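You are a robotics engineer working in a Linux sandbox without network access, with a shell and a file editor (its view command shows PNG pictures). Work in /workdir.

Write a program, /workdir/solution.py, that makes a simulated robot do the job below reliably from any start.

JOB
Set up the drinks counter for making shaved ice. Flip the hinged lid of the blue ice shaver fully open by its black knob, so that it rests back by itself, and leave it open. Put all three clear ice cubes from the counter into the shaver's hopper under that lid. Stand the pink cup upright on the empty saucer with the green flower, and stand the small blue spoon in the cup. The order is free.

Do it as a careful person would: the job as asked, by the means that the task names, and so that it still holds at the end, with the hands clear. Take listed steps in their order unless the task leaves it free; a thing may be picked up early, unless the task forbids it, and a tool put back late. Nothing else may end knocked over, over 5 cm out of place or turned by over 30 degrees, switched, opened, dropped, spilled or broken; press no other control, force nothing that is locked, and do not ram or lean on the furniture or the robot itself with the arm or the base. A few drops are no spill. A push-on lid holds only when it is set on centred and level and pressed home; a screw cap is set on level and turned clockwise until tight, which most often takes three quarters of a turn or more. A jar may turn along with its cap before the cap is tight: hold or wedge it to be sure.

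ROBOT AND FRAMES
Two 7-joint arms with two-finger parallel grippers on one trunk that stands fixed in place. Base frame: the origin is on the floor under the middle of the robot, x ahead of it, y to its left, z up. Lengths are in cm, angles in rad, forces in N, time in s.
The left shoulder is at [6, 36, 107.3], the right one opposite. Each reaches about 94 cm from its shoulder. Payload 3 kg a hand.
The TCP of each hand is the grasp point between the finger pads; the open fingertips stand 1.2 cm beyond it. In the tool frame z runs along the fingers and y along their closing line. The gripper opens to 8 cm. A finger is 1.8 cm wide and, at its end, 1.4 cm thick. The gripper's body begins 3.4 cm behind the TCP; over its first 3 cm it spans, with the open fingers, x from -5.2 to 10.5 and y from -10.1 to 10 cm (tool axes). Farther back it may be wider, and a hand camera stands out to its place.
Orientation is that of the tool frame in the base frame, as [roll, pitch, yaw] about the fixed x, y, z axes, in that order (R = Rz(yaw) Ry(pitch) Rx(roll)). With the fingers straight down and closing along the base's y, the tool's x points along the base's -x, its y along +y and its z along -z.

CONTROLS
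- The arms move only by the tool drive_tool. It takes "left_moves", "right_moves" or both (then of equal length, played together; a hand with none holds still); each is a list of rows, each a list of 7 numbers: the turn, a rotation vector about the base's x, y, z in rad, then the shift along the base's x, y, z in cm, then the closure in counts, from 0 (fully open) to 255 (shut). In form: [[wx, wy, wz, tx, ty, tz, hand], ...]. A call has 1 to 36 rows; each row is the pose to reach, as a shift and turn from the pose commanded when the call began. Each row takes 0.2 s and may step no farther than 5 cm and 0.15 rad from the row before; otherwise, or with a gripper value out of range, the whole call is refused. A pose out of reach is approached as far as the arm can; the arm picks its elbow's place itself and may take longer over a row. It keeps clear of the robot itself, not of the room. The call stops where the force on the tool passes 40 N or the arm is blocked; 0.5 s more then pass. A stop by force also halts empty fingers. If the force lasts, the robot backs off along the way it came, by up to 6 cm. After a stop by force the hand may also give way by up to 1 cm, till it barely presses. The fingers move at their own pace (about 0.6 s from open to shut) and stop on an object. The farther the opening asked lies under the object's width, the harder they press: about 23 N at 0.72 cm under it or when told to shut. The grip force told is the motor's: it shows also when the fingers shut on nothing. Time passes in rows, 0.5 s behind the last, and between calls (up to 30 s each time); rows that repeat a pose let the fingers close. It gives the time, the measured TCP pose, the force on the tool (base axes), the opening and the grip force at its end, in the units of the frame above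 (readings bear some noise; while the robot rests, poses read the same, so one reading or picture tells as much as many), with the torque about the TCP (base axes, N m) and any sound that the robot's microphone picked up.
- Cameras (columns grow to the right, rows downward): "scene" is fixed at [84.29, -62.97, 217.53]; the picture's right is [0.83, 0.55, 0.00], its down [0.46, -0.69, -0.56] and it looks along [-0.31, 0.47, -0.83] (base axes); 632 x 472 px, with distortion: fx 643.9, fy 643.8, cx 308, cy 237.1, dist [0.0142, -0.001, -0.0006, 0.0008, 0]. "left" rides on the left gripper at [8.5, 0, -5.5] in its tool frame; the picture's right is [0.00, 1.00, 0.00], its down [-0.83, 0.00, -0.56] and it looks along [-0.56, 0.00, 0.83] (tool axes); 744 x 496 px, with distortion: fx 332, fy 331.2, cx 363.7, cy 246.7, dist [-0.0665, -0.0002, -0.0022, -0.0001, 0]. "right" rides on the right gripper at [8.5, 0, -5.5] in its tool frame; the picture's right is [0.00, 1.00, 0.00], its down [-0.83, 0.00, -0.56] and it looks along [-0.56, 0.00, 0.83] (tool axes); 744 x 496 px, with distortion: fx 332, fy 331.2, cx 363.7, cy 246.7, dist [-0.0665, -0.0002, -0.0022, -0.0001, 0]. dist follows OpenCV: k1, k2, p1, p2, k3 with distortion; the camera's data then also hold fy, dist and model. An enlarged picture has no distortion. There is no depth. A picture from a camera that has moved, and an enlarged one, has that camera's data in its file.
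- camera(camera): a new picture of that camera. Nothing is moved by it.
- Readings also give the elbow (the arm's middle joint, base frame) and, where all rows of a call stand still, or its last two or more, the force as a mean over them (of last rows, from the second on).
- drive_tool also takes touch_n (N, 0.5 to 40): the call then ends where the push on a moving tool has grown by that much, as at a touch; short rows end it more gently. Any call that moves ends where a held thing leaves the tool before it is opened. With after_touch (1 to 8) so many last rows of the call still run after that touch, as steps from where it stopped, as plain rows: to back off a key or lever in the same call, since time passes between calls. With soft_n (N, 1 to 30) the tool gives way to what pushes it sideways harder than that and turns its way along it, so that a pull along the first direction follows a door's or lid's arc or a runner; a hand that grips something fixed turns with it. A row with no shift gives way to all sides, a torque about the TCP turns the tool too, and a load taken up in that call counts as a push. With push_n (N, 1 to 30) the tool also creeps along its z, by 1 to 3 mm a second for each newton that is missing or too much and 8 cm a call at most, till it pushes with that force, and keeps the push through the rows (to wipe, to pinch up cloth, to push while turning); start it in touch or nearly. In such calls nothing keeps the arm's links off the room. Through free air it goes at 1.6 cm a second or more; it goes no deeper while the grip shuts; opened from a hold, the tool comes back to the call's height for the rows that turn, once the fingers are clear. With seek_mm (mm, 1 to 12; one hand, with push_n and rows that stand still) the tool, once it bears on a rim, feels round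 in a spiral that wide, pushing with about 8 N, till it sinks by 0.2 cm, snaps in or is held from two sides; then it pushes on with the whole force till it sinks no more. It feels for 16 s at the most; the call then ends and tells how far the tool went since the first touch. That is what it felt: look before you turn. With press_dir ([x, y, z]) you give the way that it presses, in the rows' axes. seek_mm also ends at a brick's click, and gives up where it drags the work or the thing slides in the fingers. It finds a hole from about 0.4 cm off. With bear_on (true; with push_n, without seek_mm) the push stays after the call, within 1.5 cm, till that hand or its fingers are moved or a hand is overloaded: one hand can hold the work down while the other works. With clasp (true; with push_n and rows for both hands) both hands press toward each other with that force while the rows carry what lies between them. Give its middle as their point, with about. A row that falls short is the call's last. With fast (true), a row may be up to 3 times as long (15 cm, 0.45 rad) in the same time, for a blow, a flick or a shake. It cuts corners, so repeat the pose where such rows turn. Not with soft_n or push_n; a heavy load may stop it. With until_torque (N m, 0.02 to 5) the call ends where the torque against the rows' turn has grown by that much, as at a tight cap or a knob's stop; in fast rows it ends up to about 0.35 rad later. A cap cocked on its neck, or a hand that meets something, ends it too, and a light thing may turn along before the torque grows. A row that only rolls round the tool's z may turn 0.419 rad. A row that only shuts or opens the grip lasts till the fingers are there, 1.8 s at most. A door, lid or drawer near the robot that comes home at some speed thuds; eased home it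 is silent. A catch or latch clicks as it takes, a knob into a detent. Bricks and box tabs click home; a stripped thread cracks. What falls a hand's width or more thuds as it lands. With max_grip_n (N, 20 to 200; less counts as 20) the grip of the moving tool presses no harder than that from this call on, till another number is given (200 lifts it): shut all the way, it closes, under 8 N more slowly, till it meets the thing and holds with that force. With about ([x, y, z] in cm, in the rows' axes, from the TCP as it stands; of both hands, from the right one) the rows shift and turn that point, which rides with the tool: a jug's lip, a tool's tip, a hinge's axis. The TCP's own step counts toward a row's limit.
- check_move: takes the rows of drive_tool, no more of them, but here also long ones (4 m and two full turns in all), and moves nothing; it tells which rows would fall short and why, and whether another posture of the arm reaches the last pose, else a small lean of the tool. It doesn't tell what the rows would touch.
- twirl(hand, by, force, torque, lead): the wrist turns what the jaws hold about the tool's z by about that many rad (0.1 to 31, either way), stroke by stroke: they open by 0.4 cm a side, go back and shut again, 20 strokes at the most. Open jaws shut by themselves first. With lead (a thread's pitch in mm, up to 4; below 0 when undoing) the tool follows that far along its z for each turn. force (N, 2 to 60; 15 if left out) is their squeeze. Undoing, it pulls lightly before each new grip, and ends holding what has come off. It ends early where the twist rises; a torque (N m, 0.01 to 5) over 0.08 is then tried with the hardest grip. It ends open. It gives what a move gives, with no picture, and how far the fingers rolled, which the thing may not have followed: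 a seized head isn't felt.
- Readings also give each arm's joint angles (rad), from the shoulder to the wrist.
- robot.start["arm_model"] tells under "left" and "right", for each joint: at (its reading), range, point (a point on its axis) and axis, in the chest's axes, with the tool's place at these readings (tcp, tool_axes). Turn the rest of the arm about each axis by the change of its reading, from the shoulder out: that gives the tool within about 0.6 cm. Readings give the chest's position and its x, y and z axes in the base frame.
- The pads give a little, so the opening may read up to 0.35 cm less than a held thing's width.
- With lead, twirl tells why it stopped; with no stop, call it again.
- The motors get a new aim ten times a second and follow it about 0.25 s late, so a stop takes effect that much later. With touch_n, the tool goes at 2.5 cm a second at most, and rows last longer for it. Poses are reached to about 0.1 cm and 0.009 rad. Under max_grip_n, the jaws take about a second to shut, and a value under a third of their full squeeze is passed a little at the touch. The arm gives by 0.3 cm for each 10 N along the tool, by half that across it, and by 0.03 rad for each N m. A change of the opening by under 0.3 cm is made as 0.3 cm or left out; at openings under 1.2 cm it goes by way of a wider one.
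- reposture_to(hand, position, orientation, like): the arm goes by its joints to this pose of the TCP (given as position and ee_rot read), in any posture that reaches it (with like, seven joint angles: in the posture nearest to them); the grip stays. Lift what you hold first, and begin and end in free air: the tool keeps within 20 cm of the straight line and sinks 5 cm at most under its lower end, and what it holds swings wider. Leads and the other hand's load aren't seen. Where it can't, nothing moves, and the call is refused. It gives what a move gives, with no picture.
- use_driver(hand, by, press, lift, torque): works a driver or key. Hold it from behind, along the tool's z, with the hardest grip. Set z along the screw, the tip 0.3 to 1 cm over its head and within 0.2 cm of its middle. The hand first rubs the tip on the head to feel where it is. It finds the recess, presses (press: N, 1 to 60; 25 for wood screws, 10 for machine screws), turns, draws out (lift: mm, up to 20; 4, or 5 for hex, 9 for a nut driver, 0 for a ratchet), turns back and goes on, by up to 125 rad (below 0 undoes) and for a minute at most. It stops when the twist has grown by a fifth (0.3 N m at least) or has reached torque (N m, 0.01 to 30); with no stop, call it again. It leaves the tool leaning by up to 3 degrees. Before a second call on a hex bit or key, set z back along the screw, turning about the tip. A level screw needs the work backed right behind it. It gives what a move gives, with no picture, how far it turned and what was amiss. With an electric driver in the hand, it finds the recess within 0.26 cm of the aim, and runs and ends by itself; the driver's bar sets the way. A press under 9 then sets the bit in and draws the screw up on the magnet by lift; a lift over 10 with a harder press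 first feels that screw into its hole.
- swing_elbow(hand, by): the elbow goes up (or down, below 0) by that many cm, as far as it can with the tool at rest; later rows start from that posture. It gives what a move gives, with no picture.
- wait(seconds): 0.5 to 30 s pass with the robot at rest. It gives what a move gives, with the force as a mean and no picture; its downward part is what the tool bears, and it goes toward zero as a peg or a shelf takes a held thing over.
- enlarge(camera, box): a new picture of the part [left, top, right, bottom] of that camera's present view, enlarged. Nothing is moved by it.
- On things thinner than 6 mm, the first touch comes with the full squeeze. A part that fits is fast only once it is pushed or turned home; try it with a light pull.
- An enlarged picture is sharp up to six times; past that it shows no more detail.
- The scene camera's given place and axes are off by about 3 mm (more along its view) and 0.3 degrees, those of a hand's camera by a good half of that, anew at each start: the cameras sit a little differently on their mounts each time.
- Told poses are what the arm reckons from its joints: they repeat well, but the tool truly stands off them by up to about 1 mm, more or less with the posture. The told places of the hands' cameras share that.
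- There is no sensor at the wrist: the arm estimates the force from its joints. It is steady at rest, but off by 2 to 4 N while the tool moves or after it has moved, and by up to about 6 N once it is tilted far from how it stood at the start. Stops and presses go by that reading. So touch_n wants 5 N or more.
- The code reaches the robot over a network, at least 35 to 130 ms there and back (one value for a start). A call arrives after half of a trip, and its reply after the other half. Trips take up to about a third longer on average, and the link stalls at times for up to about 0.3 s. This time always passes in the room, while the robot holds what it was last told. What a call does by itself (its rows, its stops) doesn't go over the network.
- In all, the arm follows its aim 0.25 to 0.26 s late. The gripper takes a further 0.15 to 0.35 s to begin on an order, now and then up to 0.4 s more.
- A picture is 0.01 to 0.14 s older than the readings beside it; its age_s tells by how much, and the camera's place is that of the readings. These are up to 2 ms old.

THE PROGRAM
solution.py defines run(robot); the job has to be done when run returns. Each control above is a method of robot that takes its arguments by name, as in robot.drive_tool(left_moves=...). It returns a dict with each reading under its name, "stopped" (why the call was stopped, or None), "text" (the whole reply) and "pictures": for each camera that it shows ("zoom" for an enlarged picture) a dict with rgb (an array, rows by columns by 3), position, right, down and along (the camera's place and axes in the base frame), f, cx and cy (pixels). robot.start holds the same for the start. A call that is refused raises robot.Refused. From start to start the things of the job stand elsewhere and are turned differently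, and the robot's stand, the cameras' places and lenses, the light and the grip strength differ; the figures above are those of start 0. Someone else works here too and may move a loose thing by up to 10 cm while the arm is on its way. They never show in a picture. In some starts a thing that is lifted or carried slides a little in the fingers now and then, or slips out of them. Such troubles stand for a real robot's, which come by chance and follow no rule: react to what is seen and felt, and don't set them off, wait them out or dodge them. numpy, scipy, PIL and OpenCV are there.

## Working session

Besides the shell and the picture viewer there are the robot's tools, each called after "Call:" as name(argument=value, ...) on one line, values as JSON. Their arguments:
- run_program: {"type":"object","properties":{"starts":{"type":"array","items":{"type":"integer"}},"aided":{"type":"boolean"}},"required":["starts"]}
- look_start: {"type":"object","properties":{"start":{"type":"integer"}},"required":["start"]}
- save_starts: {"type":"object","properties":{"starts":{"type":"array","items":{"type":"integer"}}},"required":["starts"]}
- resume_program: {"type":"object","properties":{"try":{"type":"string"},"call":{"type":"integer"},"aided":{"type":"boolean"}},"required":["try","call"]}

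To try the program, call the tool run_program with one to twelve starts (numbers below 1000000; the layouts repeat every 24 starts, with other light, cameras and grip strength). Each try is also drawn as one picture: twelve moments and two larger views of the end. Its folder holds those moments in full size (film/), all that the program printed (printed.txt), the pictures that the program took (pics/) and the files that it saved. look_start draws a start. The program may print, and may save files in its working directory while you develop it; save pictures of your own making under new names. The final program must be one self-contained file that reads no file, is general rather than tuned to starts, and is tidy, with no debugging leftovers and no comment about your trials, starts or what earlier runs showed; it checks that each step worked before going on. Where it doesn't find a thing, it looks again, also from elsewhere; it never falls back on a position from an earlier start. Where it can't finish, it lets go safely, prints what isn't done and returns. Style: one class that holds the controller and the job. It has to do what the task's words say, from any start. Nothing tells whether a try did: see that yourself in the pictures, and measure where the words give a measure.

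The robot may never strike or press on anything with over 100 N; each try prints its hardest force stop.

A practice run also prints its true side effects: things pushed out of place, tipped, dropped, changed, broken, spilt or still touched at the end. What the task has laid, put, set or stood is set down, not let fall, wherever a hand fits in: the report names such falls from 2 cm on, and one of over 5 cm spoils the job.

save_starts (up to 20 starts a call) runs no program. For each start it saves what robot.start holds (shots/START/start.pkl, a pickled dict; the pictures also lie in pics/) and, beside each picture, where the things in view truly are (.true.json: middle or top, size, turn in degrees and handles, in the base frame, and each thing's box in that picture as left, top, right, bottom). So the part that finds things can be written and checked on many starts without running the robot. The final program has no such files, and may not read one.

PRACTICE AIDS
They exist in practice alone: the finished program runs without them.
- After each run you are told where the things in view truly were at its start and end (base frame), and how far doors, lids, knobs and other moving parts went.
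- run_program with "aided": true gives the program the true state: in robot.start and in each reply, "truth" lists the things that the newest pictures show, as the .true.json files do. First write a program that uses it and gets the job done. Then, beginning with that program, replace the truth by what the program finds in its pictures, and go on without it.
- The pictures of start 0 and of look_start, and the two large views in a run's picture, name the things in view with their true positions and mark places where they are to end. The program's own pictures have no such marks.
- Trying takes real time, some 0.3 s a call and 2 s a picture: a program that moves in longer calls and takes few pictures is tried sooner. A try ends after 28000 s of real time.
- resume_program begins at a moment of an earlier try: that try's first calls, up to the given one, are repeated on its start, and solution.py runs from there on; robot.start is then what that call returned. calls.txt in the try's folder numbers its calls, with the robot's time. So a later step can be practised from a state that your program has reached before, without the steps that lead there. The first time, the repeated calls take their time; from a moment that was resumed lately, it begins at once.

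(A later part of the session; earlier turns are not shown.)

Call:
run_program(starts=[167,168,169,170,171,172,173,174,175,176,177,178])

```text
start 167: the program ran to its end; ended at 322 s after 180 calls; force stops 0; side effects: none; picture: runs/034_start167/film.png
truly, at the start (base frame, cm): ice shaver lid middle [68.7, -3.0, 116.5], turned to -0.0 degrees (shut 0.0, open 110.0); ice cube middle [30.8, 7.3, 91.3], turned 48.0 degrees; ice shaver hopper top [68.9, -3.0, 110.4], turned -90.0 degrees; ice cube middle [37.3, 5.5, 91.3], turned -23.0 degrees; ice cube middle [43.5, 5.8, 91.3], turned -61.0 degrees; sundae cup middle [48.3, -19.6, 93.3], turned -157.0 degrees; talavera saucer middle [47.2, 31.1, 91.0], turned 168.0 degrees; enamel spoon middle [48.6, -4.3, 90.2], turned -156.0 degrees; sundae cup top [48.3, -19.6, 90.4], turned -157.0 degrees
truly, at the end (base frame, cm): ice shaver lid middle [76.7, -3.0, 121.9], turned to 110.0 degrees (shut 0.0, open 110.0); ice cube middle [70.7, -3.1, 111.7], turned -88.0 degrees; ice shaver hopper top [68.9, -3.0, 110.4], turned -90.0 degrees; ice cube middle [69.6, -2.0, 114.3], turned 30.0 degrees; ice cube middle [66.7, -3.7, 111.7], turned -100.0 degrees; sundae cup middle [47.3, 31.1, 94.3], turned -152.0 degrees; talavera saucer middle [47.2, 31.1, 91.0], turned 168.0 degrees; enamel spoon middle [48.4, 33.2, 95.9], turned -119.0 degrees; sundae cup top [47.3, 31.1, 91.4], turned -152.0 degrees
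truly, parts that move: ice shaver lid turns from 0 (shut) to 110 (open) degrees: -0 at the start, -0 to 110 on the way, 110 at the end; ice shaver crank turns from 0 (shut) to 360 (open) degrees: -0 at the start, -0 to -0 on the way, 0 at the end; street window right first slat turns from 0 (shut) to 88 (open) degrees: 0 at the start, 0 to 0 on the way, 0 at the end; rotary grater crank turns from 0 (shut) to 360 (open) degrees: 0 at the start, 0 to 0 on the way, 0 at the end; street window left first slat turns from 0 (shut) to 88 (open) degrees: 0 at the start, 0 to 0 on the way, 0 at the end; street window left lever turns from -44 (shut) to 44 (open) degrees: -44 at the start, -44 to -44 on the way, -44 at the end; street window right second slat turns from 0 (shut) to 88 (open) degrees: 0 at the start, 0 to 0 on the way, 0 at the end
Setback: the fingers did not close on the cup.
Done: the lid is fully open.
Done: all ice cubes are in the hopper.
Done: the cup stands on the saucer.
Done: the spoon stands in the cup.

start 168: the program ran to its end; ended at 373 s after 209 calls; force stops 0; side effects: none; picture: runs/034_start168/film.png
truly, at the start (base frame, cm): ice shaver lid middle [59.8, -8.0, 116.5], turned to -0.0 degrees (shut 0.0, open 110.0); ice cube middle [56.7, 13.6, 91.3], turned 16.0 degrees; ice cube middle [35.1, 10.2, 91.3], turned 40.0 degrees; ice cube middle [34.2, 15.9, 91.3], turned 2.0 degrees; sundae cup middle [54.6, -24.4, 93.3], turned -172.0 degrees; talavera saucer middle [48.5, 30.0, 91.0], turned 112.0 degrees; enamel spoon middle [37.3, -8.2, 90.2], turned 38.0 degrees; sundae cup top [54.6, -24.4, 90.4], turned -172.0 degrees; ice shaver crank middle [60.0, -18.5, 114.4], turned to 0.0 degrees (shut 0.0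, open 360.0); rotary grater crank middle [70.9, 30.0, 110.9], turned to 0.0 degrees (shut 0.0, open 360.0); rotary grater middle [62.5, 30.0, 102.7], turned -90.0 degrees; ice shaver middle [60.0, -8.0, 103.0], turned -90.0 degrees
truly, at the end (base frame, cm): ice shaver lid middle [67.8, -8.0, 121.9], turned to 109.8 degrees (shut 0.0, open 110.0); ice cube middle [63.4, -8.6, 111.7], turned 88.0 degrees; ice shaver hopper top [60.0, -8.0, 110.4], turned -90.0 degrees; ice cube middle [60.3, -8.9, 113.1], turned -29.0 degrees; ice cube middle [57.1, -8.2, 111.7], turned -119.0 degrees; sundae cup middle [48.5, 29.9, 94.3], turned -143.0 degrees; talavera saucer middle [48.5, 30.0, 91.0], turned 112.0 degrees; enamel spoon middle [46.1, 29.9, 95.9], turned 1.0 degrees; sundae cup top [48.5, 29.9, 91.4], turned -143.0 degrees; ice shaver crank middle [60.0, -18.5, 114.4], turned to 0.0 degrees (shut 0.0, open 360.0)
truly, parts that move: ice shaver lid turns from 0 (shut) to 110 (open) degrees: -0 at the start, -0 to 109.8 on the way, 109.8 at the end; ice shaver crank turns from 0 (shut) to 360 (open) degrees: 0 at the start, 0 to 0 on the way, 0 at the end; rotary grater crank turns from 0 (shut) to 360 (open) degrees: 0 at the start, 0 to 0 on the way, 0 at the end; fourth drinks drawer slides from 0 (shut) to 340 (open) mm: 0 at the start, 0 to 0 on the way, 0 at the end; third drinks drawer slides from 0 (shut) to 340 (open) mm: 0 at the start, 0 to 0 on the way, 0 at the end
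Setback: the fingers did not close on the cube.
Done: the lid is fully open.
Done: all ice cubes are in the hopper.
Done: the cup stands on the saucer.
Done: the spoon stands in the cup.

start 169: the program ran to its end; ended at 276 s after 156 calls; force stops 0; side effects: ice cube was let fall 2 cm into its place; picture: runs/034_start169/film.png
truly, at the start (base frame, cm): ice shaver lid middle [74.5, -3.0, 116.5], turned to -0.0 degrees (shut 0.0, open 110.0); ice cube middle [60.2, 17.4, 91.3], turned 169.0 degrees; ice shaver hopper top [74.7, -3.0, 110.4], turned -90.0 degrees; ice cube middle [39.8, 15.8, 91.3], turned 167.0 degrees; ice cube middle [85.1, 14.1, 91.3], turned -109.0 degrees; sundae cup middle [40.7, -17.5, 93.3], turned 25.0 degrees; talavera saucer middle [44.8, 27.9, 91.0], turned 176.0 degrees; enamel spoon middle [44.7, 3.4, 90.2], turned -50.0 degrees; sundae cup top [40.7, -17.5, 90.4], turned 25.0 degrees
truly, at the end (base frame, cm): ice shaver lid middle [82.5, -3.0, 121.9], turned to 110.0 degrees (shut 0.0, open 110.0); ice cube middle [71.7, -2.9, 111.8], turned 156.0 degrees; ice shaver hopper top [74.7, -3.0, 110.4], turned -90.0 degrees; ice cube middle [75.8, -3.3, 111.7], turned 79.0 degrees; ice cube middle [76.0, -3.8, 114.3], turned -116.0 degrees; sundae cup middle [44.7, 27.8, 94.3], turned 28.0 degrees; talavera saucer middle [44.8, 27.9, 91.0], turned 176.0 degrees; enamel spoon middle [42.3, 28.3, 95.9], turned -16.0 degrees; sundae cup top [44.7, 27.8, 91.4], turned 28.0 degrees
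truly, parts that move: ice shaver lid turns from 0 (shut) to 110 (open) degrees: -0 at the start, -0 to 110 on the way, 110 at the end; ice shaver crank turns from 0 (shut) to 360 (open) degrees: -0 at the start, -0.1 to -0 on the way, -0.1 at the end; rotary grater crank turns from 0 (shut) to 360 (open) degrees: -0 at the start, -0 to -0 on the way, -0 at the end; street window right first slat turns from 0 (shut) to 88 (open) degrees: 0 at the start, 0 to 0 on the way, 0 at the end; fourth drinks drawer slides from 0 (shut) to 340 (open) mm: 0 at the start, 0 to 0 on the way, 0 at the end; third drinks drawer slides from 0 (shut) to 340 (open) mm: 0 at the start, 0 to 0 on the way, 0 at the end
Done: the lid is fully open.
Done: all ice cubes are in the hopper.
Done: the cup stands on the saucer.
Done: the spoon stands in the cup.

start 170: the program ran to its end; ended at 269 s after 156 calls; force stops 0; side effects: none; picture: runs/034_start170/film.png
truly, at the start (base frame, cm): ice shaver lid middle [69.5, -8.0, 116.5], turned to -0.0 degrees (shut 0.0, open 110.0); ice cube middle [66.5, 19.6, 91.3], turned 33.0 degrees; ice shaver hopper top [69.7, -8.0, 110.4], turned -90.0 degrees; ice cube middle [37.0, 2.2, 91.3], turned -101.0 degrees; ice cube middle [56.5, 32.9, 91.3], turned -124.0 degrees; sundae cup middle [38.6, -23.7, 93.3], turned -171.0 degrees; talavera saucer middle [43.7, 27.3, 91.0], turned 7.0 degrees; enamel spoon middle [49.9, -4.0, 90.2], turned 70.0 degrees; sundae cup top [38.6, -23.7, 90.4], turned -171.0 degrees; ice shaver crank middle [69.7, -18.5, 114.4], turned to -0.0 degrees (shut 0.0, open 360.0)
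truly, at the end (base frame, cm): ice shaver lid middle [77.5, -8.0, 121.9], turned to 110.0 degrees (shut 0.0, open 110.0); ice cube middle [69.8, -7.4, 111.7], turned 30.0 degrees; ice shaver hopper top [69.7, -8.0, 110.4], turned -90.0 degrees; ice cube middle [72.7, -10.2, 111.8], turned 8.0 degrees; ice cube middle [66.6, -8.7, 111.8], turned 76.0 degrees; sundae cup middle [43.5, 27.6, 94.3], turned -174.0 degrees; talavera saucer middle [43.7, 27.3, 91.0], turned 7.0 degrees; enamel spoon middle [45.9, 27.7, 95.9], turned -180.0 degrees; sundae cup top [43.5, 27.6, 91.4], turned -174.0 degrees
truly, parts that move: ice shaver lid turns from 0 (shut) to 110 (open) degrees: -0 at the start, -0 to 110 on the way, 110 at the end; ice shaver crank turns from 0 (shut) to 360 (open) degrees: -0 at the start, -0 to -0 on the way, 0 at the end; street window right first slat turns from 0 (shut) to 88 (open) degrees: 0 at the start, 0 to 0 on the way, 0 at the end; rotary grater crank turns from 0 (shut) to 360 (open) degrees: -0 at the start, -0 to -0 on the way, -0 at the end; street window left first slat turns from 0 (shut) to 88 (open) degrees: 0 at the start, 0 to 0 on the way, 0 at the end; street window right second slat turns from 0 (shut) to 88 (open) degrees: 0 at the start, 0 to 0 on the way, 0 at the end; fourth drinks drawer slides from 0 (shut) to 340 (open) mm: 0 at the start, 0 to 0 on the way, 0 at the end; third drinks drawer slides from 0 (shut) to 340 (open) mm: 0 at the start, 0 to 0 on the way, 0 at the end
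Done: the lid is fully open.
Done: all ice cubes are in the hopper.
Done: the cup stands on the saucer.
Done: the spoon stands in the cup.

start 171: the program ran to its end; ended at 303 s after 175 calls; force stops 0; side effects: none; picture: runs/034_start171/film.png
truly, at the start (base frame, cm): ice shaver lid middle [74.1, -3.0, 116.5], turned to -0.0 degrees (shut 0.0, open 110.0); ice cube middle [38.3, 2.4, 91.3], turned 173.0 degrees; ice shaver hopper top [74.3, -3.0, 110.4], turned -90.0 degrees; ice cube middle [69.6, 20.2, 91.3], turned -85.0 degrees; ice cube middle [64.8, 12.4, 91.3], turned 14.0 degrees; sundae cup middle [55.6, -4.5, 93.3], turned 69.0 degrees; talavera saucer middle [44.3, 24.0, 91.0], turned -101.0 degrees; enamel spoon middle [38.0, -8.2, 90.2], turned -160.0 degrees; sundae cup top [55.6, -4.5, 90.4], turned 69.0 degrees; ice shaver crank middle [74.3, -13.5, 114.4], turned to -0.0 degrees (shut 0.0, open 360.0)
truly, at the end (base frame, cm): ice shaver lid middle [82.1, -3.0, 121.9], turned to 110.0 degrees (shut 0.0, open 110.0); ice cube middle [76.2, -5.7, 111.8], turned 106.0 degrees; ice shaver hopper top [74.3, -3.1, 110.4], turned -90.0 degrees; ice cube middle [73.9, -1.4, 111.7], turned -19.0 degrees; ice cube middle [72.0, -5.0, 111.8], turned 9.0 degrees; sundae cup middle [44.4, 23.9, 94.3], turned 72.0 degrees; talavera saucer middle [44.3, 24.0, 91.0], turned -101.0 degrees; enamel spoon middle [45.4, 26.1, 95.9], turned -119.0 degrees; sundae cup top [44.4, 23.9, 91.4], turned 72.0 degrees
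truly, parts that move: ice shaver lid turns from 0 (shut) to 110 (open) degrees: -0 at the start, -0 to 110 on the way, 110 at the end; ice shaver crank turns from 0 (shut) to 360 (open) degrees: -0 at the start, -0 to -0 on the way, 0 at the end; rotary grater crank turns from 0 (shut) to 360 (open) degrees: 0 at the start, 0 to 0 on the way, 0 at the end; street window right first slat turns from 0 (shut) to 88 (open) degrees: 0 at the start, 0 to 0 on the way, 0 at the end; fourth drinks drawer slides from 0 (shut) to 340 (open) mm: 0 at the start, 0 to 0 on the way, 0 at the end; third drinks drawer slides from 0 (shut) to 340 (open) mm: 0 at the start, 0 to 0 on the way, 0 at the end
Setback: the fingers did not close on the spoon.
Done: the lid is fully open.
Done: all ice cubes are in the hopper.
Done: the cup stands on the saucer.
Done: the spoon stands in the cup.

start 172: the program ran to its end; ended at 285 s after 161 calls; force stops 0; side effects: none; picture: runs/034_start172/film.png
truly, at the start (base frame, cm): ice shaver lid middle [64.8, -8.0, 116.5], turned to -0.0 degrees (shut 0.0, open 110.0); ice cube middle [51.3, -2.8, 91.3], turned 20.0 degrees; ice shaver hopper top [65.0, -8.0, 110.4], turned -90.0 degrees; ice cube middle [52.2, 9.0, 91.3], turned -105.0 degrees; ice cube middle [81.4, 9.0, 91.3], turned -17.0 degrees; sundae cup middle [42.9, -23.8, 93.3], turned 132.0 degrees; talavera saucer middle [53.4, 30.0, 91.0], turned 113.0 degrees; enamel spoon middle [41.4, -0.2, 90.2], turned -124.0 degrees; sundae cup top [42.9, -23.8, 90.4], turned 132.0 degrees; ice shaver crank middle [65.0, -18.5, 114.4], turned to 0.0 degrees (shut 0.0, open 360.0)
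truly, at the end (base frame, cm): ice shaver lid middle [72.8, -8.0, 121.9], turned to 109.9 degrees (shut 0.0, open 110.0); ice cube middle [62.1, -8.6, 111.8], turned 154.0 degrees; ice shaver hopper top [65.0, -8.0, 110.4], turned -90.0 degrees; ice cube middle [67.3, -10.2, 111.8], turned -128.0 degrees; ice cube middle [65.5, -7.7, 111.7], turned -31.0 degrees; sundae cup middle [53.5, 30.0, 94.3], turned 127.0 degrees; talavera saucer middle [53.5, 30.0, 91.0], turned 113.0 degrees; enamel spoon middle [51.1, 30.2, 96.0], turned -3.0 degrees; sundae cup top [53.5, 30.0, 91.4], turned 127.0 degrees
truly, parts that move: ice shaver lid turns from 0 (shut) to 110 (open) degrees: -0 at the start, -0 to 109.9 on the way, 109.9 at the end; ice shaver crank turns from 0 (shut) to 360 (open) degrees: 0 at the start, 0 to 0 on the way, 0 at the end; rotary grater crank turns from 0 (shut) to 360 (open) degrees: 0 at the start, 0 to 0 on the way, 0 at the end; fourth drinks drawer slides from 0 (shut) to 340 (open) mm: 0 at the start, 0 to 0 on the way, 0 at the end; third drinks drawer slides from 0 (shut) to 340 (open) mm: 0 at the start, 0 to 0 on the way, 0 at the end
Done: the lid is fully open.
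Done: all ice cubes are in the hopper.
Done: the cup stands on the saucer.
Done: the spoon stands in the cup.

start 173: the program ran to its end; ended at 360 s after 194 calls; force stops 1, the hardest at 40 N; side effects: ice cube was let fall 3 cm into its place; picture: runs/034_start173/film.png
truly, at the start (base frame, cm): ice shaver lid middle [54.8, -13.0, 116.5], turned to -0.0 degrees (shut 0.0, open 110.0); ice cube middle [50.3, -0.7, 91.3], turned 26.0 degrees; ice cube middle [58.9, 3.4, 91.3], turned 64.0 degrees; ice cube middle [63.0, 12.5, 91.3], turned 85.0 degrees; sundae cup middle [32.3, -25.1, 93.3], turned -4.0 degrees; talavera saucer middle [43.5, 25.0, 91.0], turned 112.0 degrees; enamel spoon middle [38.2, 4.2, 90.2], turned 166.0 degrees; sundae cup top [32.3, -25.1, 90.4], turned -4.0 degrees; ice shaver crank middle [55.0, -23.5, 114.4], turned to 0.0 degrees (shut 0.0, open 360.0); rotary grater crank middle [65.9, 25.0, 110.9], turned to 0.0 degrees (shut 0.0, open 360.0); ice shaver middle [55.0, -13.0, 103.0], turned -90.0 degrees; rotary grater middle [57.5, 25.0, 102.7], turned -90.0 degrees
truly, at the end (base frame, cm): ice shaver lid middle [62.8, -13.0, 121.9], turned to 110.0 degrees (shut 0.0, open 110.0); ice cube middle [55.4, -12.5, 111.7], turned 60.0 degrees; ice shaver hopper top [55.0, -12.9, 110.4], turned -90.0 degrees; ice cube middle [57.1, -16.4, 111.7], turned 169.0 degrees; ice cube middle [51.8, -12.8, 111.8], turned 155.0 degrees; sundae cup middle [43.1, 24.9, 94.3], turned 26.0 degrees; talavera saucer middle [43.5, 25.0, 91.0], turned 112.0 degrees; enamel spoon middle [40.7, 25.1, 95.9], turned 0.0 degrees; sundae cup top [43.1, 24.9, 91.4], turned 26.0 degrees; ice shaver crank middle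 [54.9, -23.4, 114.4], turned to -0.2 degrees (shut 0.0, open 360.0)
truly, parts that move: ice shaver lid turns from 0 (shut) to 110 (open) degrees: -0 at the start, -0 to 110 on the way, 110 at the end; ice shaver crank turns from 0 (shut) to 360 (open) degrees: 0 at the start, -0.2 to 0 on the way, -0.2 at the end; rotary grater crank turns from 0 (shut) to 360 (open) degrees: 0 at the start, 0 to 0 on the way, 0 at the end; street window left first slat turns from 0 (shut) to 88 (open) degrees: 0 at the start, 0 to 0 on the way, 0 at the end; street window right first slat turns from 0 (shut) to 88 (open) degrees: 0 at the start, 0 to 0 on the way, 0 at the end; street window right second slat turns from 0 (shut) to 88 (open) degrees: 0 at the start, 0 to 0 on the way, 0 at the end; fourth drinks drawer slides from 0 (shut) to 340 (open) mm: 0 at the start, 0 to 0 on the way, 0 at the end; third drinks drawer slides from 0 (shut) to 340 (open) mm: 0 at the start, 0 to 0 on the way, 0 at the end
Setback: the fingers did not close on the spoon.
Done: the lid is fully open.
Done: all ice cubes are in the hopper.
Done: the cup stands on the saucer.
Done: the spoon stands in the cup.

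start 174: the program ran to its end; ended at 366 s after 204 calls; force stops 2, the hardest at 40 N; side effects: none; picture: runs/034_start174/film.png
truly, at the start (base frame, cm): ice shaver lid middle [64.8, -8.0, 116.5], turned to -0.0 degrees (shut 0.0, open 110.0); ice cube middle [53.6, 15.6, 91.3], turned -176.0 degrees; ice shaver hopper top [65.0, -8.0, 110.4], turned -90.0 degrees; ice cube middle [65.2, 13.7, 91.3], turned 141.0 degrees; ice cube middle [48.1, 6.7, 91.3], turned -63.0 degrees; sundae cup middle [57.7, -23.6, 93.3], turned 89.0 degrees; talavera saucer middle [53.4, 30.0, 91.0], turned 113.0 degrees; enamel spoon middle [43.4, -13.7, 90.2], turned -177.0 degrees; sundae cup top [57.7, -23.6, 90.4], turned 89.0 degrees
truly, at the end (base frame, cm): ice shaver lid middle [72.8, -8.0, 121.9], turned to 109.6 degrees (shut 0.0, open 110.0); ice cube middle [63.1, -7.7, 111.7], turned 73.0 degrees; ice shaver hopper top [65.0, -8.0, 110.4], turned -90.0 degrees; ice cube middle [68.5, -8.4, 111.8], turned -95.0 degrees; ice cube middle [62.7, -8.8, 114.3], turned -89.0 degrees; sundae cup middle [53.5, 30.1, 94.3], turned 88.0 degrees; talavera saucer middle [53.5, 30.0, 91.0], turned 113.0 degrees; enamel spoon middle [51.1, 30.1, 96.0], turned 0.0 degrees; sundae cup top [53.5, 30.1, 91.4], turned 88.0 degrees
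truly, parts that move: ice shaver lid turns from 0 (shut) to 110 (open) degrees: -0 at the start, -0 to 109.6 on the way, 109.6 at the end; ice shaver crank turns from 0 (shut) to 360 (open) degrees: 0 at the start, 0 to 0 on the way, 0 at the end; rotary grater crank turns from 0 (shut) to 360 (open) degrees: 0 at the start, 0 to 0 on the way, 0 at the end; street window right first slat turns from 0 (shut) to 88 (open) degrees: 0 at the start, 0 to 0 on the way, 0 at the end; street window right second slat turns from 0 (shut) to 88 (open) degrees: 0 at the start, 0 to 0 on the way, 0 at the end; fourth drinks drawer slides from 0 (shut) to 340 (open) mm: 0 at the start, 0 to 0 on the way, 0 at the end; street window left first slat turns from 0 (shut) to 88 (open) degrees: 0 at the start, 0 to 0 on the way, 0 at the end; third drinks drawer slides from 0 (shut) to 340 (open) mm: 0 at the start, 0 to 0 on the way, 0 at the end
Setback: the spoon slipped out of the fingers.
Done: the lid is fully open.
Done: all ice cubes are in the hopper.
Done: the cup stands on the saucer.
Done: the spoon stands in the cup.

start 175: the program ran to its end; ended at 689 s after 363 calls; force stops 0; side effects: none; picture: runs/034_start175/film.png
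truly, at the start (base frame, cm): ice shaver lid middle [59.8, -8.0, 116.5], turned to -0.0 degrees (shut 0.0, open 110.0); ice cube middle [45.3, 13.3, 91.3], turned -72.0 degrees; ice cube middle [64.3, 7.3, 91.3], turned -89.0 degrees; ice cube middle [37.4, 6.8, 91.3], turned -127.0 degrees; sundae cup middle [48.0, -25.1, 93.3], turned -18.0 degrees; talavera saucer middle [41.5, 29.1, 91.0], turned 165.0 degrees; enamel spoon middle [37.1, -9.5, 90.2], turned -7.0 degrees; sundae cup top [48.0, -25.1, 90.4], turned -18.0 degrees; ice shaver crank middle [60.0, -18.5, 114.4], turned to 0.0 degrees (shut 0.0, open 360.0); rotary grater crank middle [70.9, 30.0, 110.9], turned to 0.0 degrees (shut 0.0, open 360.0); rotary grater middle [62.5, 30.0, 102.7], turned -90.0 degrees; ice shaver middle [60.0, -8.0, 103.0], turned -90.0 degrees
truly, at the end (base frame, cm): ice shaver lid middle [67.8, -8.0, 121.9], turned to 110.0 degrees (shut 0.0, open 110.0); ice cube middle [57.0, -8.7, 111.8], turned -24.0 degrees; ice shaver hopper top [60.0, -8.0, 110.4], turned -90.0 degrees; ice cube middle [61.9, -10.2, 111.8], turned 77.0 degrees; ice cube middle [60.2, -7.1, 111.7], turned -35.0 degrees; sundae cup middle [41.2, 29.1, 94.3], turned 4.0 degrees; talavera saucer middle [41.5, 29.1, 91.0], turned 165.0 degrees; enamel spoon middle [38.9, 29.1, 95.9], turned -1.0 degrees; sundae cup top [41.2, 29.1, 91.4], turned 4.0 degrees; ice shaver crank middle [60.0, -18.5, 114.4], turned to 0.0 degrees (shut 0.0, open 360.0)
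truly, parts that move: ice shaver lid turns from 0 (shut) to 110 (open) degrees: -0 at the start, -0 to 110 on the way, 110 at the end; ice shaver crank turns from 0 (shut) to 360 (open) degrees: 0 at the start, 0 to 0 on the way, 0 at the end; rotary grater crank turns from 0 (shut) to 360 (open) degrees: 0 at the start, 0 to 0 on the way, 0 at the end; fourth drinks drawer slides from 0 (shut) to 340 (open) mm: 0 at the start, 0 to 0 on the way, 0 at the end; third drinks drawer slides from 0 (shut) to 340 (open) mm: 0 at the start, 0 to 0 on the way, 0 at the end
Setback: the spoon does not stand in the cup.
Setback: the spoon was not found.
Setback: no clear motion was found.
Setback: no clear motion was found.
Setback: the spoon was not found.
Setback: no clear motion was found.
Setback: the cup was not found.
Setback: the spoon was not found.
Setback: no clear motion was found.
Setback: the cup was not found.
Setback: the cup was not found.
Setback: the cup was not found.
Done: the lid is fully open.
Done: all ice cubes are in the hopper.
Done: the cup stands on the saucer.
NOT DONE: the spoon stands in the cup.

start 176: the program ran to its end; ended at 359 s after 196 calls; force stops 0; side effects: none; picture: runs/034_start176/film.png
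truly, at the start (base frame, cm): ice shaver lid middle [68.4, -3.0, 116.5], turned to -0.0 degrees (shut 0.0, open 110.0); ice cube middle [53.9, 6.4, 91.3], turned 178.0 degrees; ice shaver hopper top [68.6, -3.0, 110.4], turned -90.0 degrees; ice cube middle [40.8, 16.5, 91.3], turned -68.0 degrees; ice cube middle [78.8, 23.8, 91.3], turned 36.0 degrees; sundae cup middle [52.1, -18.4, 93.3], turned -85.0 degrees; talavera saucer middle [47.4, 33.0, 91.0], turned -120.0 degrees; enamel spoon middle [65.3, -20.0, 90.2], turned -130.0 degrees; sundae cup top [52.1, -18.4, 90.4], turned -85.0 degrees
truly, at the end (base frame, cm): ice shaver lid middle [76.4, -3.0, 121.9], turned to 110.0 degrees (shut 0.0, open 110.0); ice cube middle [66.9, -3.6, 111.7], turned 174.0 degrees; ice shaver hopper top [68.6, -3.1, 110.4], turned -90.0 degrees; ice cube middle [71.2, -4.1, 111.8], turned -63.0 degrees; ice cube middle [68.4, -3.4, 114.4], turned -28.0 degrees; sundae cup middle [47.3, 33.0, 94.3], turned -88.0 degrees; talavera saucer middle [47.4, 33.0, 91.0], turned -120.0 degrees; enamel spoon middle [48.5, 35.1, 95.9], turned -119.0 degrees; sundae cup top [47.3, 33.0, 91.4], turned -88.0 degrees
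truly, parts that move: ice shaver lid turns from 0 (shut) to 110 (open) degrees: -0 at the start, -0 to 110 on the way, 110 at the end; ice shaver crank turns from 0 (shut) to 360 (open) degrees: -0 at the start, -0 to -0 on the way, 0 at the end; street window right first slat turns from 0 (shut) to 88 (open) degrees: 0 at the start, 0 to 0 on the way, 0 at the end; rotary grater crank turns from 0 (shut) to 360 (open) degrees: 0 at the start, 0 to 0 on the way, 0 at the end; street window left first slat turns from 0 (shut) to 88 (open) degrees: 0 at the start, 0 to 0 on the way, 0 at the end; street window left lever turns from -44 (shut) to 44 (open) degrees: -44 at the start, -44 to -44 on the way, -44 at the end; street window right second slat turns from 0 (shut) to 88 (open) degrees: 0 at the start, 0 to 0 on the way, 0 at the end; fourth drinks drawer slides from 0 (shut) to 340 (open) mm: 0 at the start, 0 to 0 on the way, 0 at the end
Setback: no clear motion was found.
Setback: no free way for the left arm.
Done: the lid is fully open.
Done: all ice cubes are in the hopper.
Done: the cup stands on the saucer.
Done: the spoon stands in the cup.

start 177: the program ran to its end; ended at 297 s after 172 calls; force stops 0; side effects: none; picture: runs/034_start177/film.png
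truly, at the start (base frame, cm): ice shaver lid middle [59.8, -8.0, 116.5], turned to -0.0 degrees (shut 0.0, open 110.0); ice cube middle [45.7, 7.5, 91.3], turned -114.0 degrees; ice cube middle [43.4, 15.1, 91.3], turned -28.0 degrees; ice cube middle [60.6, 14.0, 91.3], turned 126.0 degrees; sundae cup middle [41.5, -22.8, 93.3], turned 70.0 degrees; talavera saucer middle [48.5, 30.0, 91.0], turned 112.0 degrees; enamel spoon middle [40.2, -6.1, 90.2], turned -169.0 degrees; sundae cup top [41.5, -22.8, 90.4], turned 70.0 degrees; ice shaver crank middle [60.0, -18.5, 114.4], turned to 0.0 degrees (shut 0.0, open 360.0)
truly, at the end (base frame, cm): ice shaver lid middle [67.8, -8.0, 121.9], turned to 110.0 degrees (shut 0.0, open 110.0); ice cube middle [59.7, -8.3, 111.7], turned -23.0 degrees; ice shaver hopper top [60.0, -8.0, 110.4], turned -90.0 degrees; ice cube middle [56.7, -8.6, 111.8], turned 74.0 degrees; ice cube middle [62.7, -8.6, 111.8], turned 163.0 degrees; sundae cup middle [48.2, 30.0, 94.3], turned 128.0 degrees; talavera saucer middle [48.5, 30.0, 91.0], turned 112.0 degrees; enamel spoon middle [45.8, 30.2, 96.0], turned -1.0 degrees; sundae cup top [48.2, 30.0, 91.4], turned 128.0 degrees; ice shaver crank middle [60.0, -18.5, 114.4], turned to 0.0 degrees (shut 0.0, open 360.0)
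truly, parts that move: ice shaver lid turns from 0 (shut) to 110 (open) degrees: -0 at the start, -0 to 110 on the way, 110 at the end; ice shaver crank turns from 0 (shut) to 360 (open) degrees: 0 at the start, 0 to 0 on the way, 0 at the end; rotary grater crank turns from 0 (shut) to 360 (open) degrees: 0 at the start, 0 to 0 on the way, 0 at the end; fourth drinks drawer slides from 0 (shut) to 340 (open) mm: 0 at the start, 0 to 0 on the way, 0 at the end; third drinks drawer slides from 0 (shut) to 340 (open) mm: 0 at the start, 0 to 0 on the way, 0 at the end
Done: the lid is fully open.
Done: all ice cubes are in the hopper.
Done: the cup stands on the saucer.
Done: the spoon stands in the cup.

start 178: the program ran to its end; ended at 267 s after 152 calls; force stops 0; side effects: none; picture: runs/034_start178/film.png
truly, at the start (base frame, cm): ice shaver lid middle [59.8, -13.0, 116.5], turned to -0.0 degrees (shut 0.0, open 110.0); ice cube middle [57.8, 8.5, 91.3], turned -88.0 degrees; ice shaver hopper top [60.0, -13.0, 110.4], turned -90.0 degrees; ice cube middle [37.2, 2.7, 91.3], turned 44.0 degrees; ice cube middle [70.2, 9.0, 91.3], turned -111.0 degrees; sundae cup middle [47.0, -31.2, 93.3], turned -172.0 degrees; talavera saucer middle [40.1, 22.3, 91.0], turned -151.0 degrees; enamel spoon middle [36.2, -17.8, 90.2], turned 68.0 degrees; sundae cup top [47.0, -31.2, 90.4], turned -172.0 degrees; ice shaver crank middle [60.0, -23.5, 114.4], turned to 0.0 degrees (shut 0.0, open 360.0); ice shaver middle [60.0, -13.0, 103.0], turned -90.0 degrees
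truly, at the end (base frame, cm): ice shaver lid middle [67.8, -13.0, 121.9], turned to 109.8 degrees (shut 0.0, open 110.0); ice cube middle [56.8, -13.6, 111.8], turned 5.0 degrees; ice shaver hopper top [60.0, -13.0, 110.4], turned -90.0 degrees; ice cube middle [59.8, -13.4, 111.7], turned 160.0 degrees; ice cube middle [63.3, -14.2, 111.8], turned 81.0 degrees; sundae cup middle [39.8, 22.4, 94.3], turned -179.0 degrees; talavera saucer middle [40.1, 22.3, 91.0], turned -151.0 degrees; enamel spoon middle [38.0, 20.8, 95.9], turned 44.0 degrees; sundae cup top [39.8, 22.4, 91.4], turned -179.0 degrees; ice shaver crank middle [60.1, -23.5, 114.4], turned to 0.0 degrees (shut 0.0, open 360.0)
truly, parts that move: ice shaver lid turns from 0 (shut) to 110 (open) degrees: -0 at the start, -0 to 109.8 on the way, 109.8 at the end; ice shaver crank turns from 0 (shut) to 360 (open) degrees: 0 at the start, 0 to 0 on the way, 0 at the end; rotary grater crank turns from 0 (shut) to 360 (open) degrees: 0 at the start, 0 to 0 on the way, 0 at the end; fourth drinks drawer slides from 0 (shut) to 340 (open) mm: 0 at the start, 0 to 0 on the way, 0 at the end; third drinks drawer slides from 0 (shut) to 340 (open) mm: 0 at the start, 0 to 0 on the way, 0 at the end
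Done: the lid is fully open.
Done: all ice cubes are in the hopper.
Done: the cup stands on the saucer.
Done: the spoon stands in the cup.
```

View /workdir/runs/034_start175/film.png

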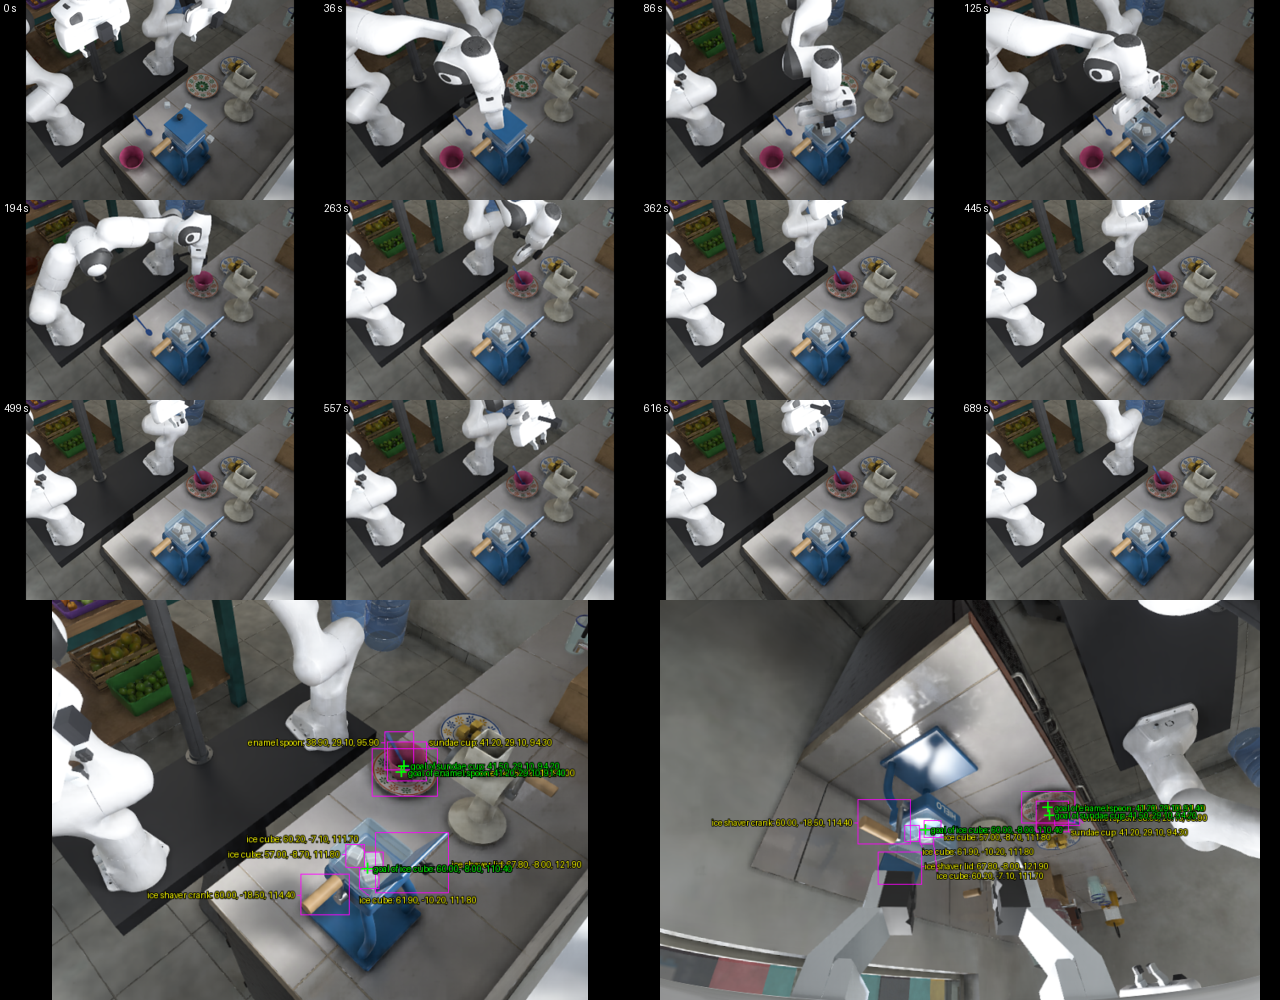

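```bash
cd /workdir; grep -n -i "stop\|force" runs/034_start173/calls.txt | cut -c1-330 | head -30; echo; grep -n -i "stop\|force" runs/034_start174/calls.txt | cut -c1-330 | head -30; head -5 runs/034_start174/calls.txt | cut -c1-300
```

```text
1 5.9 s reposture_to
2 10.7 s reposture_to
3 10.8 s camera
4 12.5 s reposture_to
5 12.6 s camera
```

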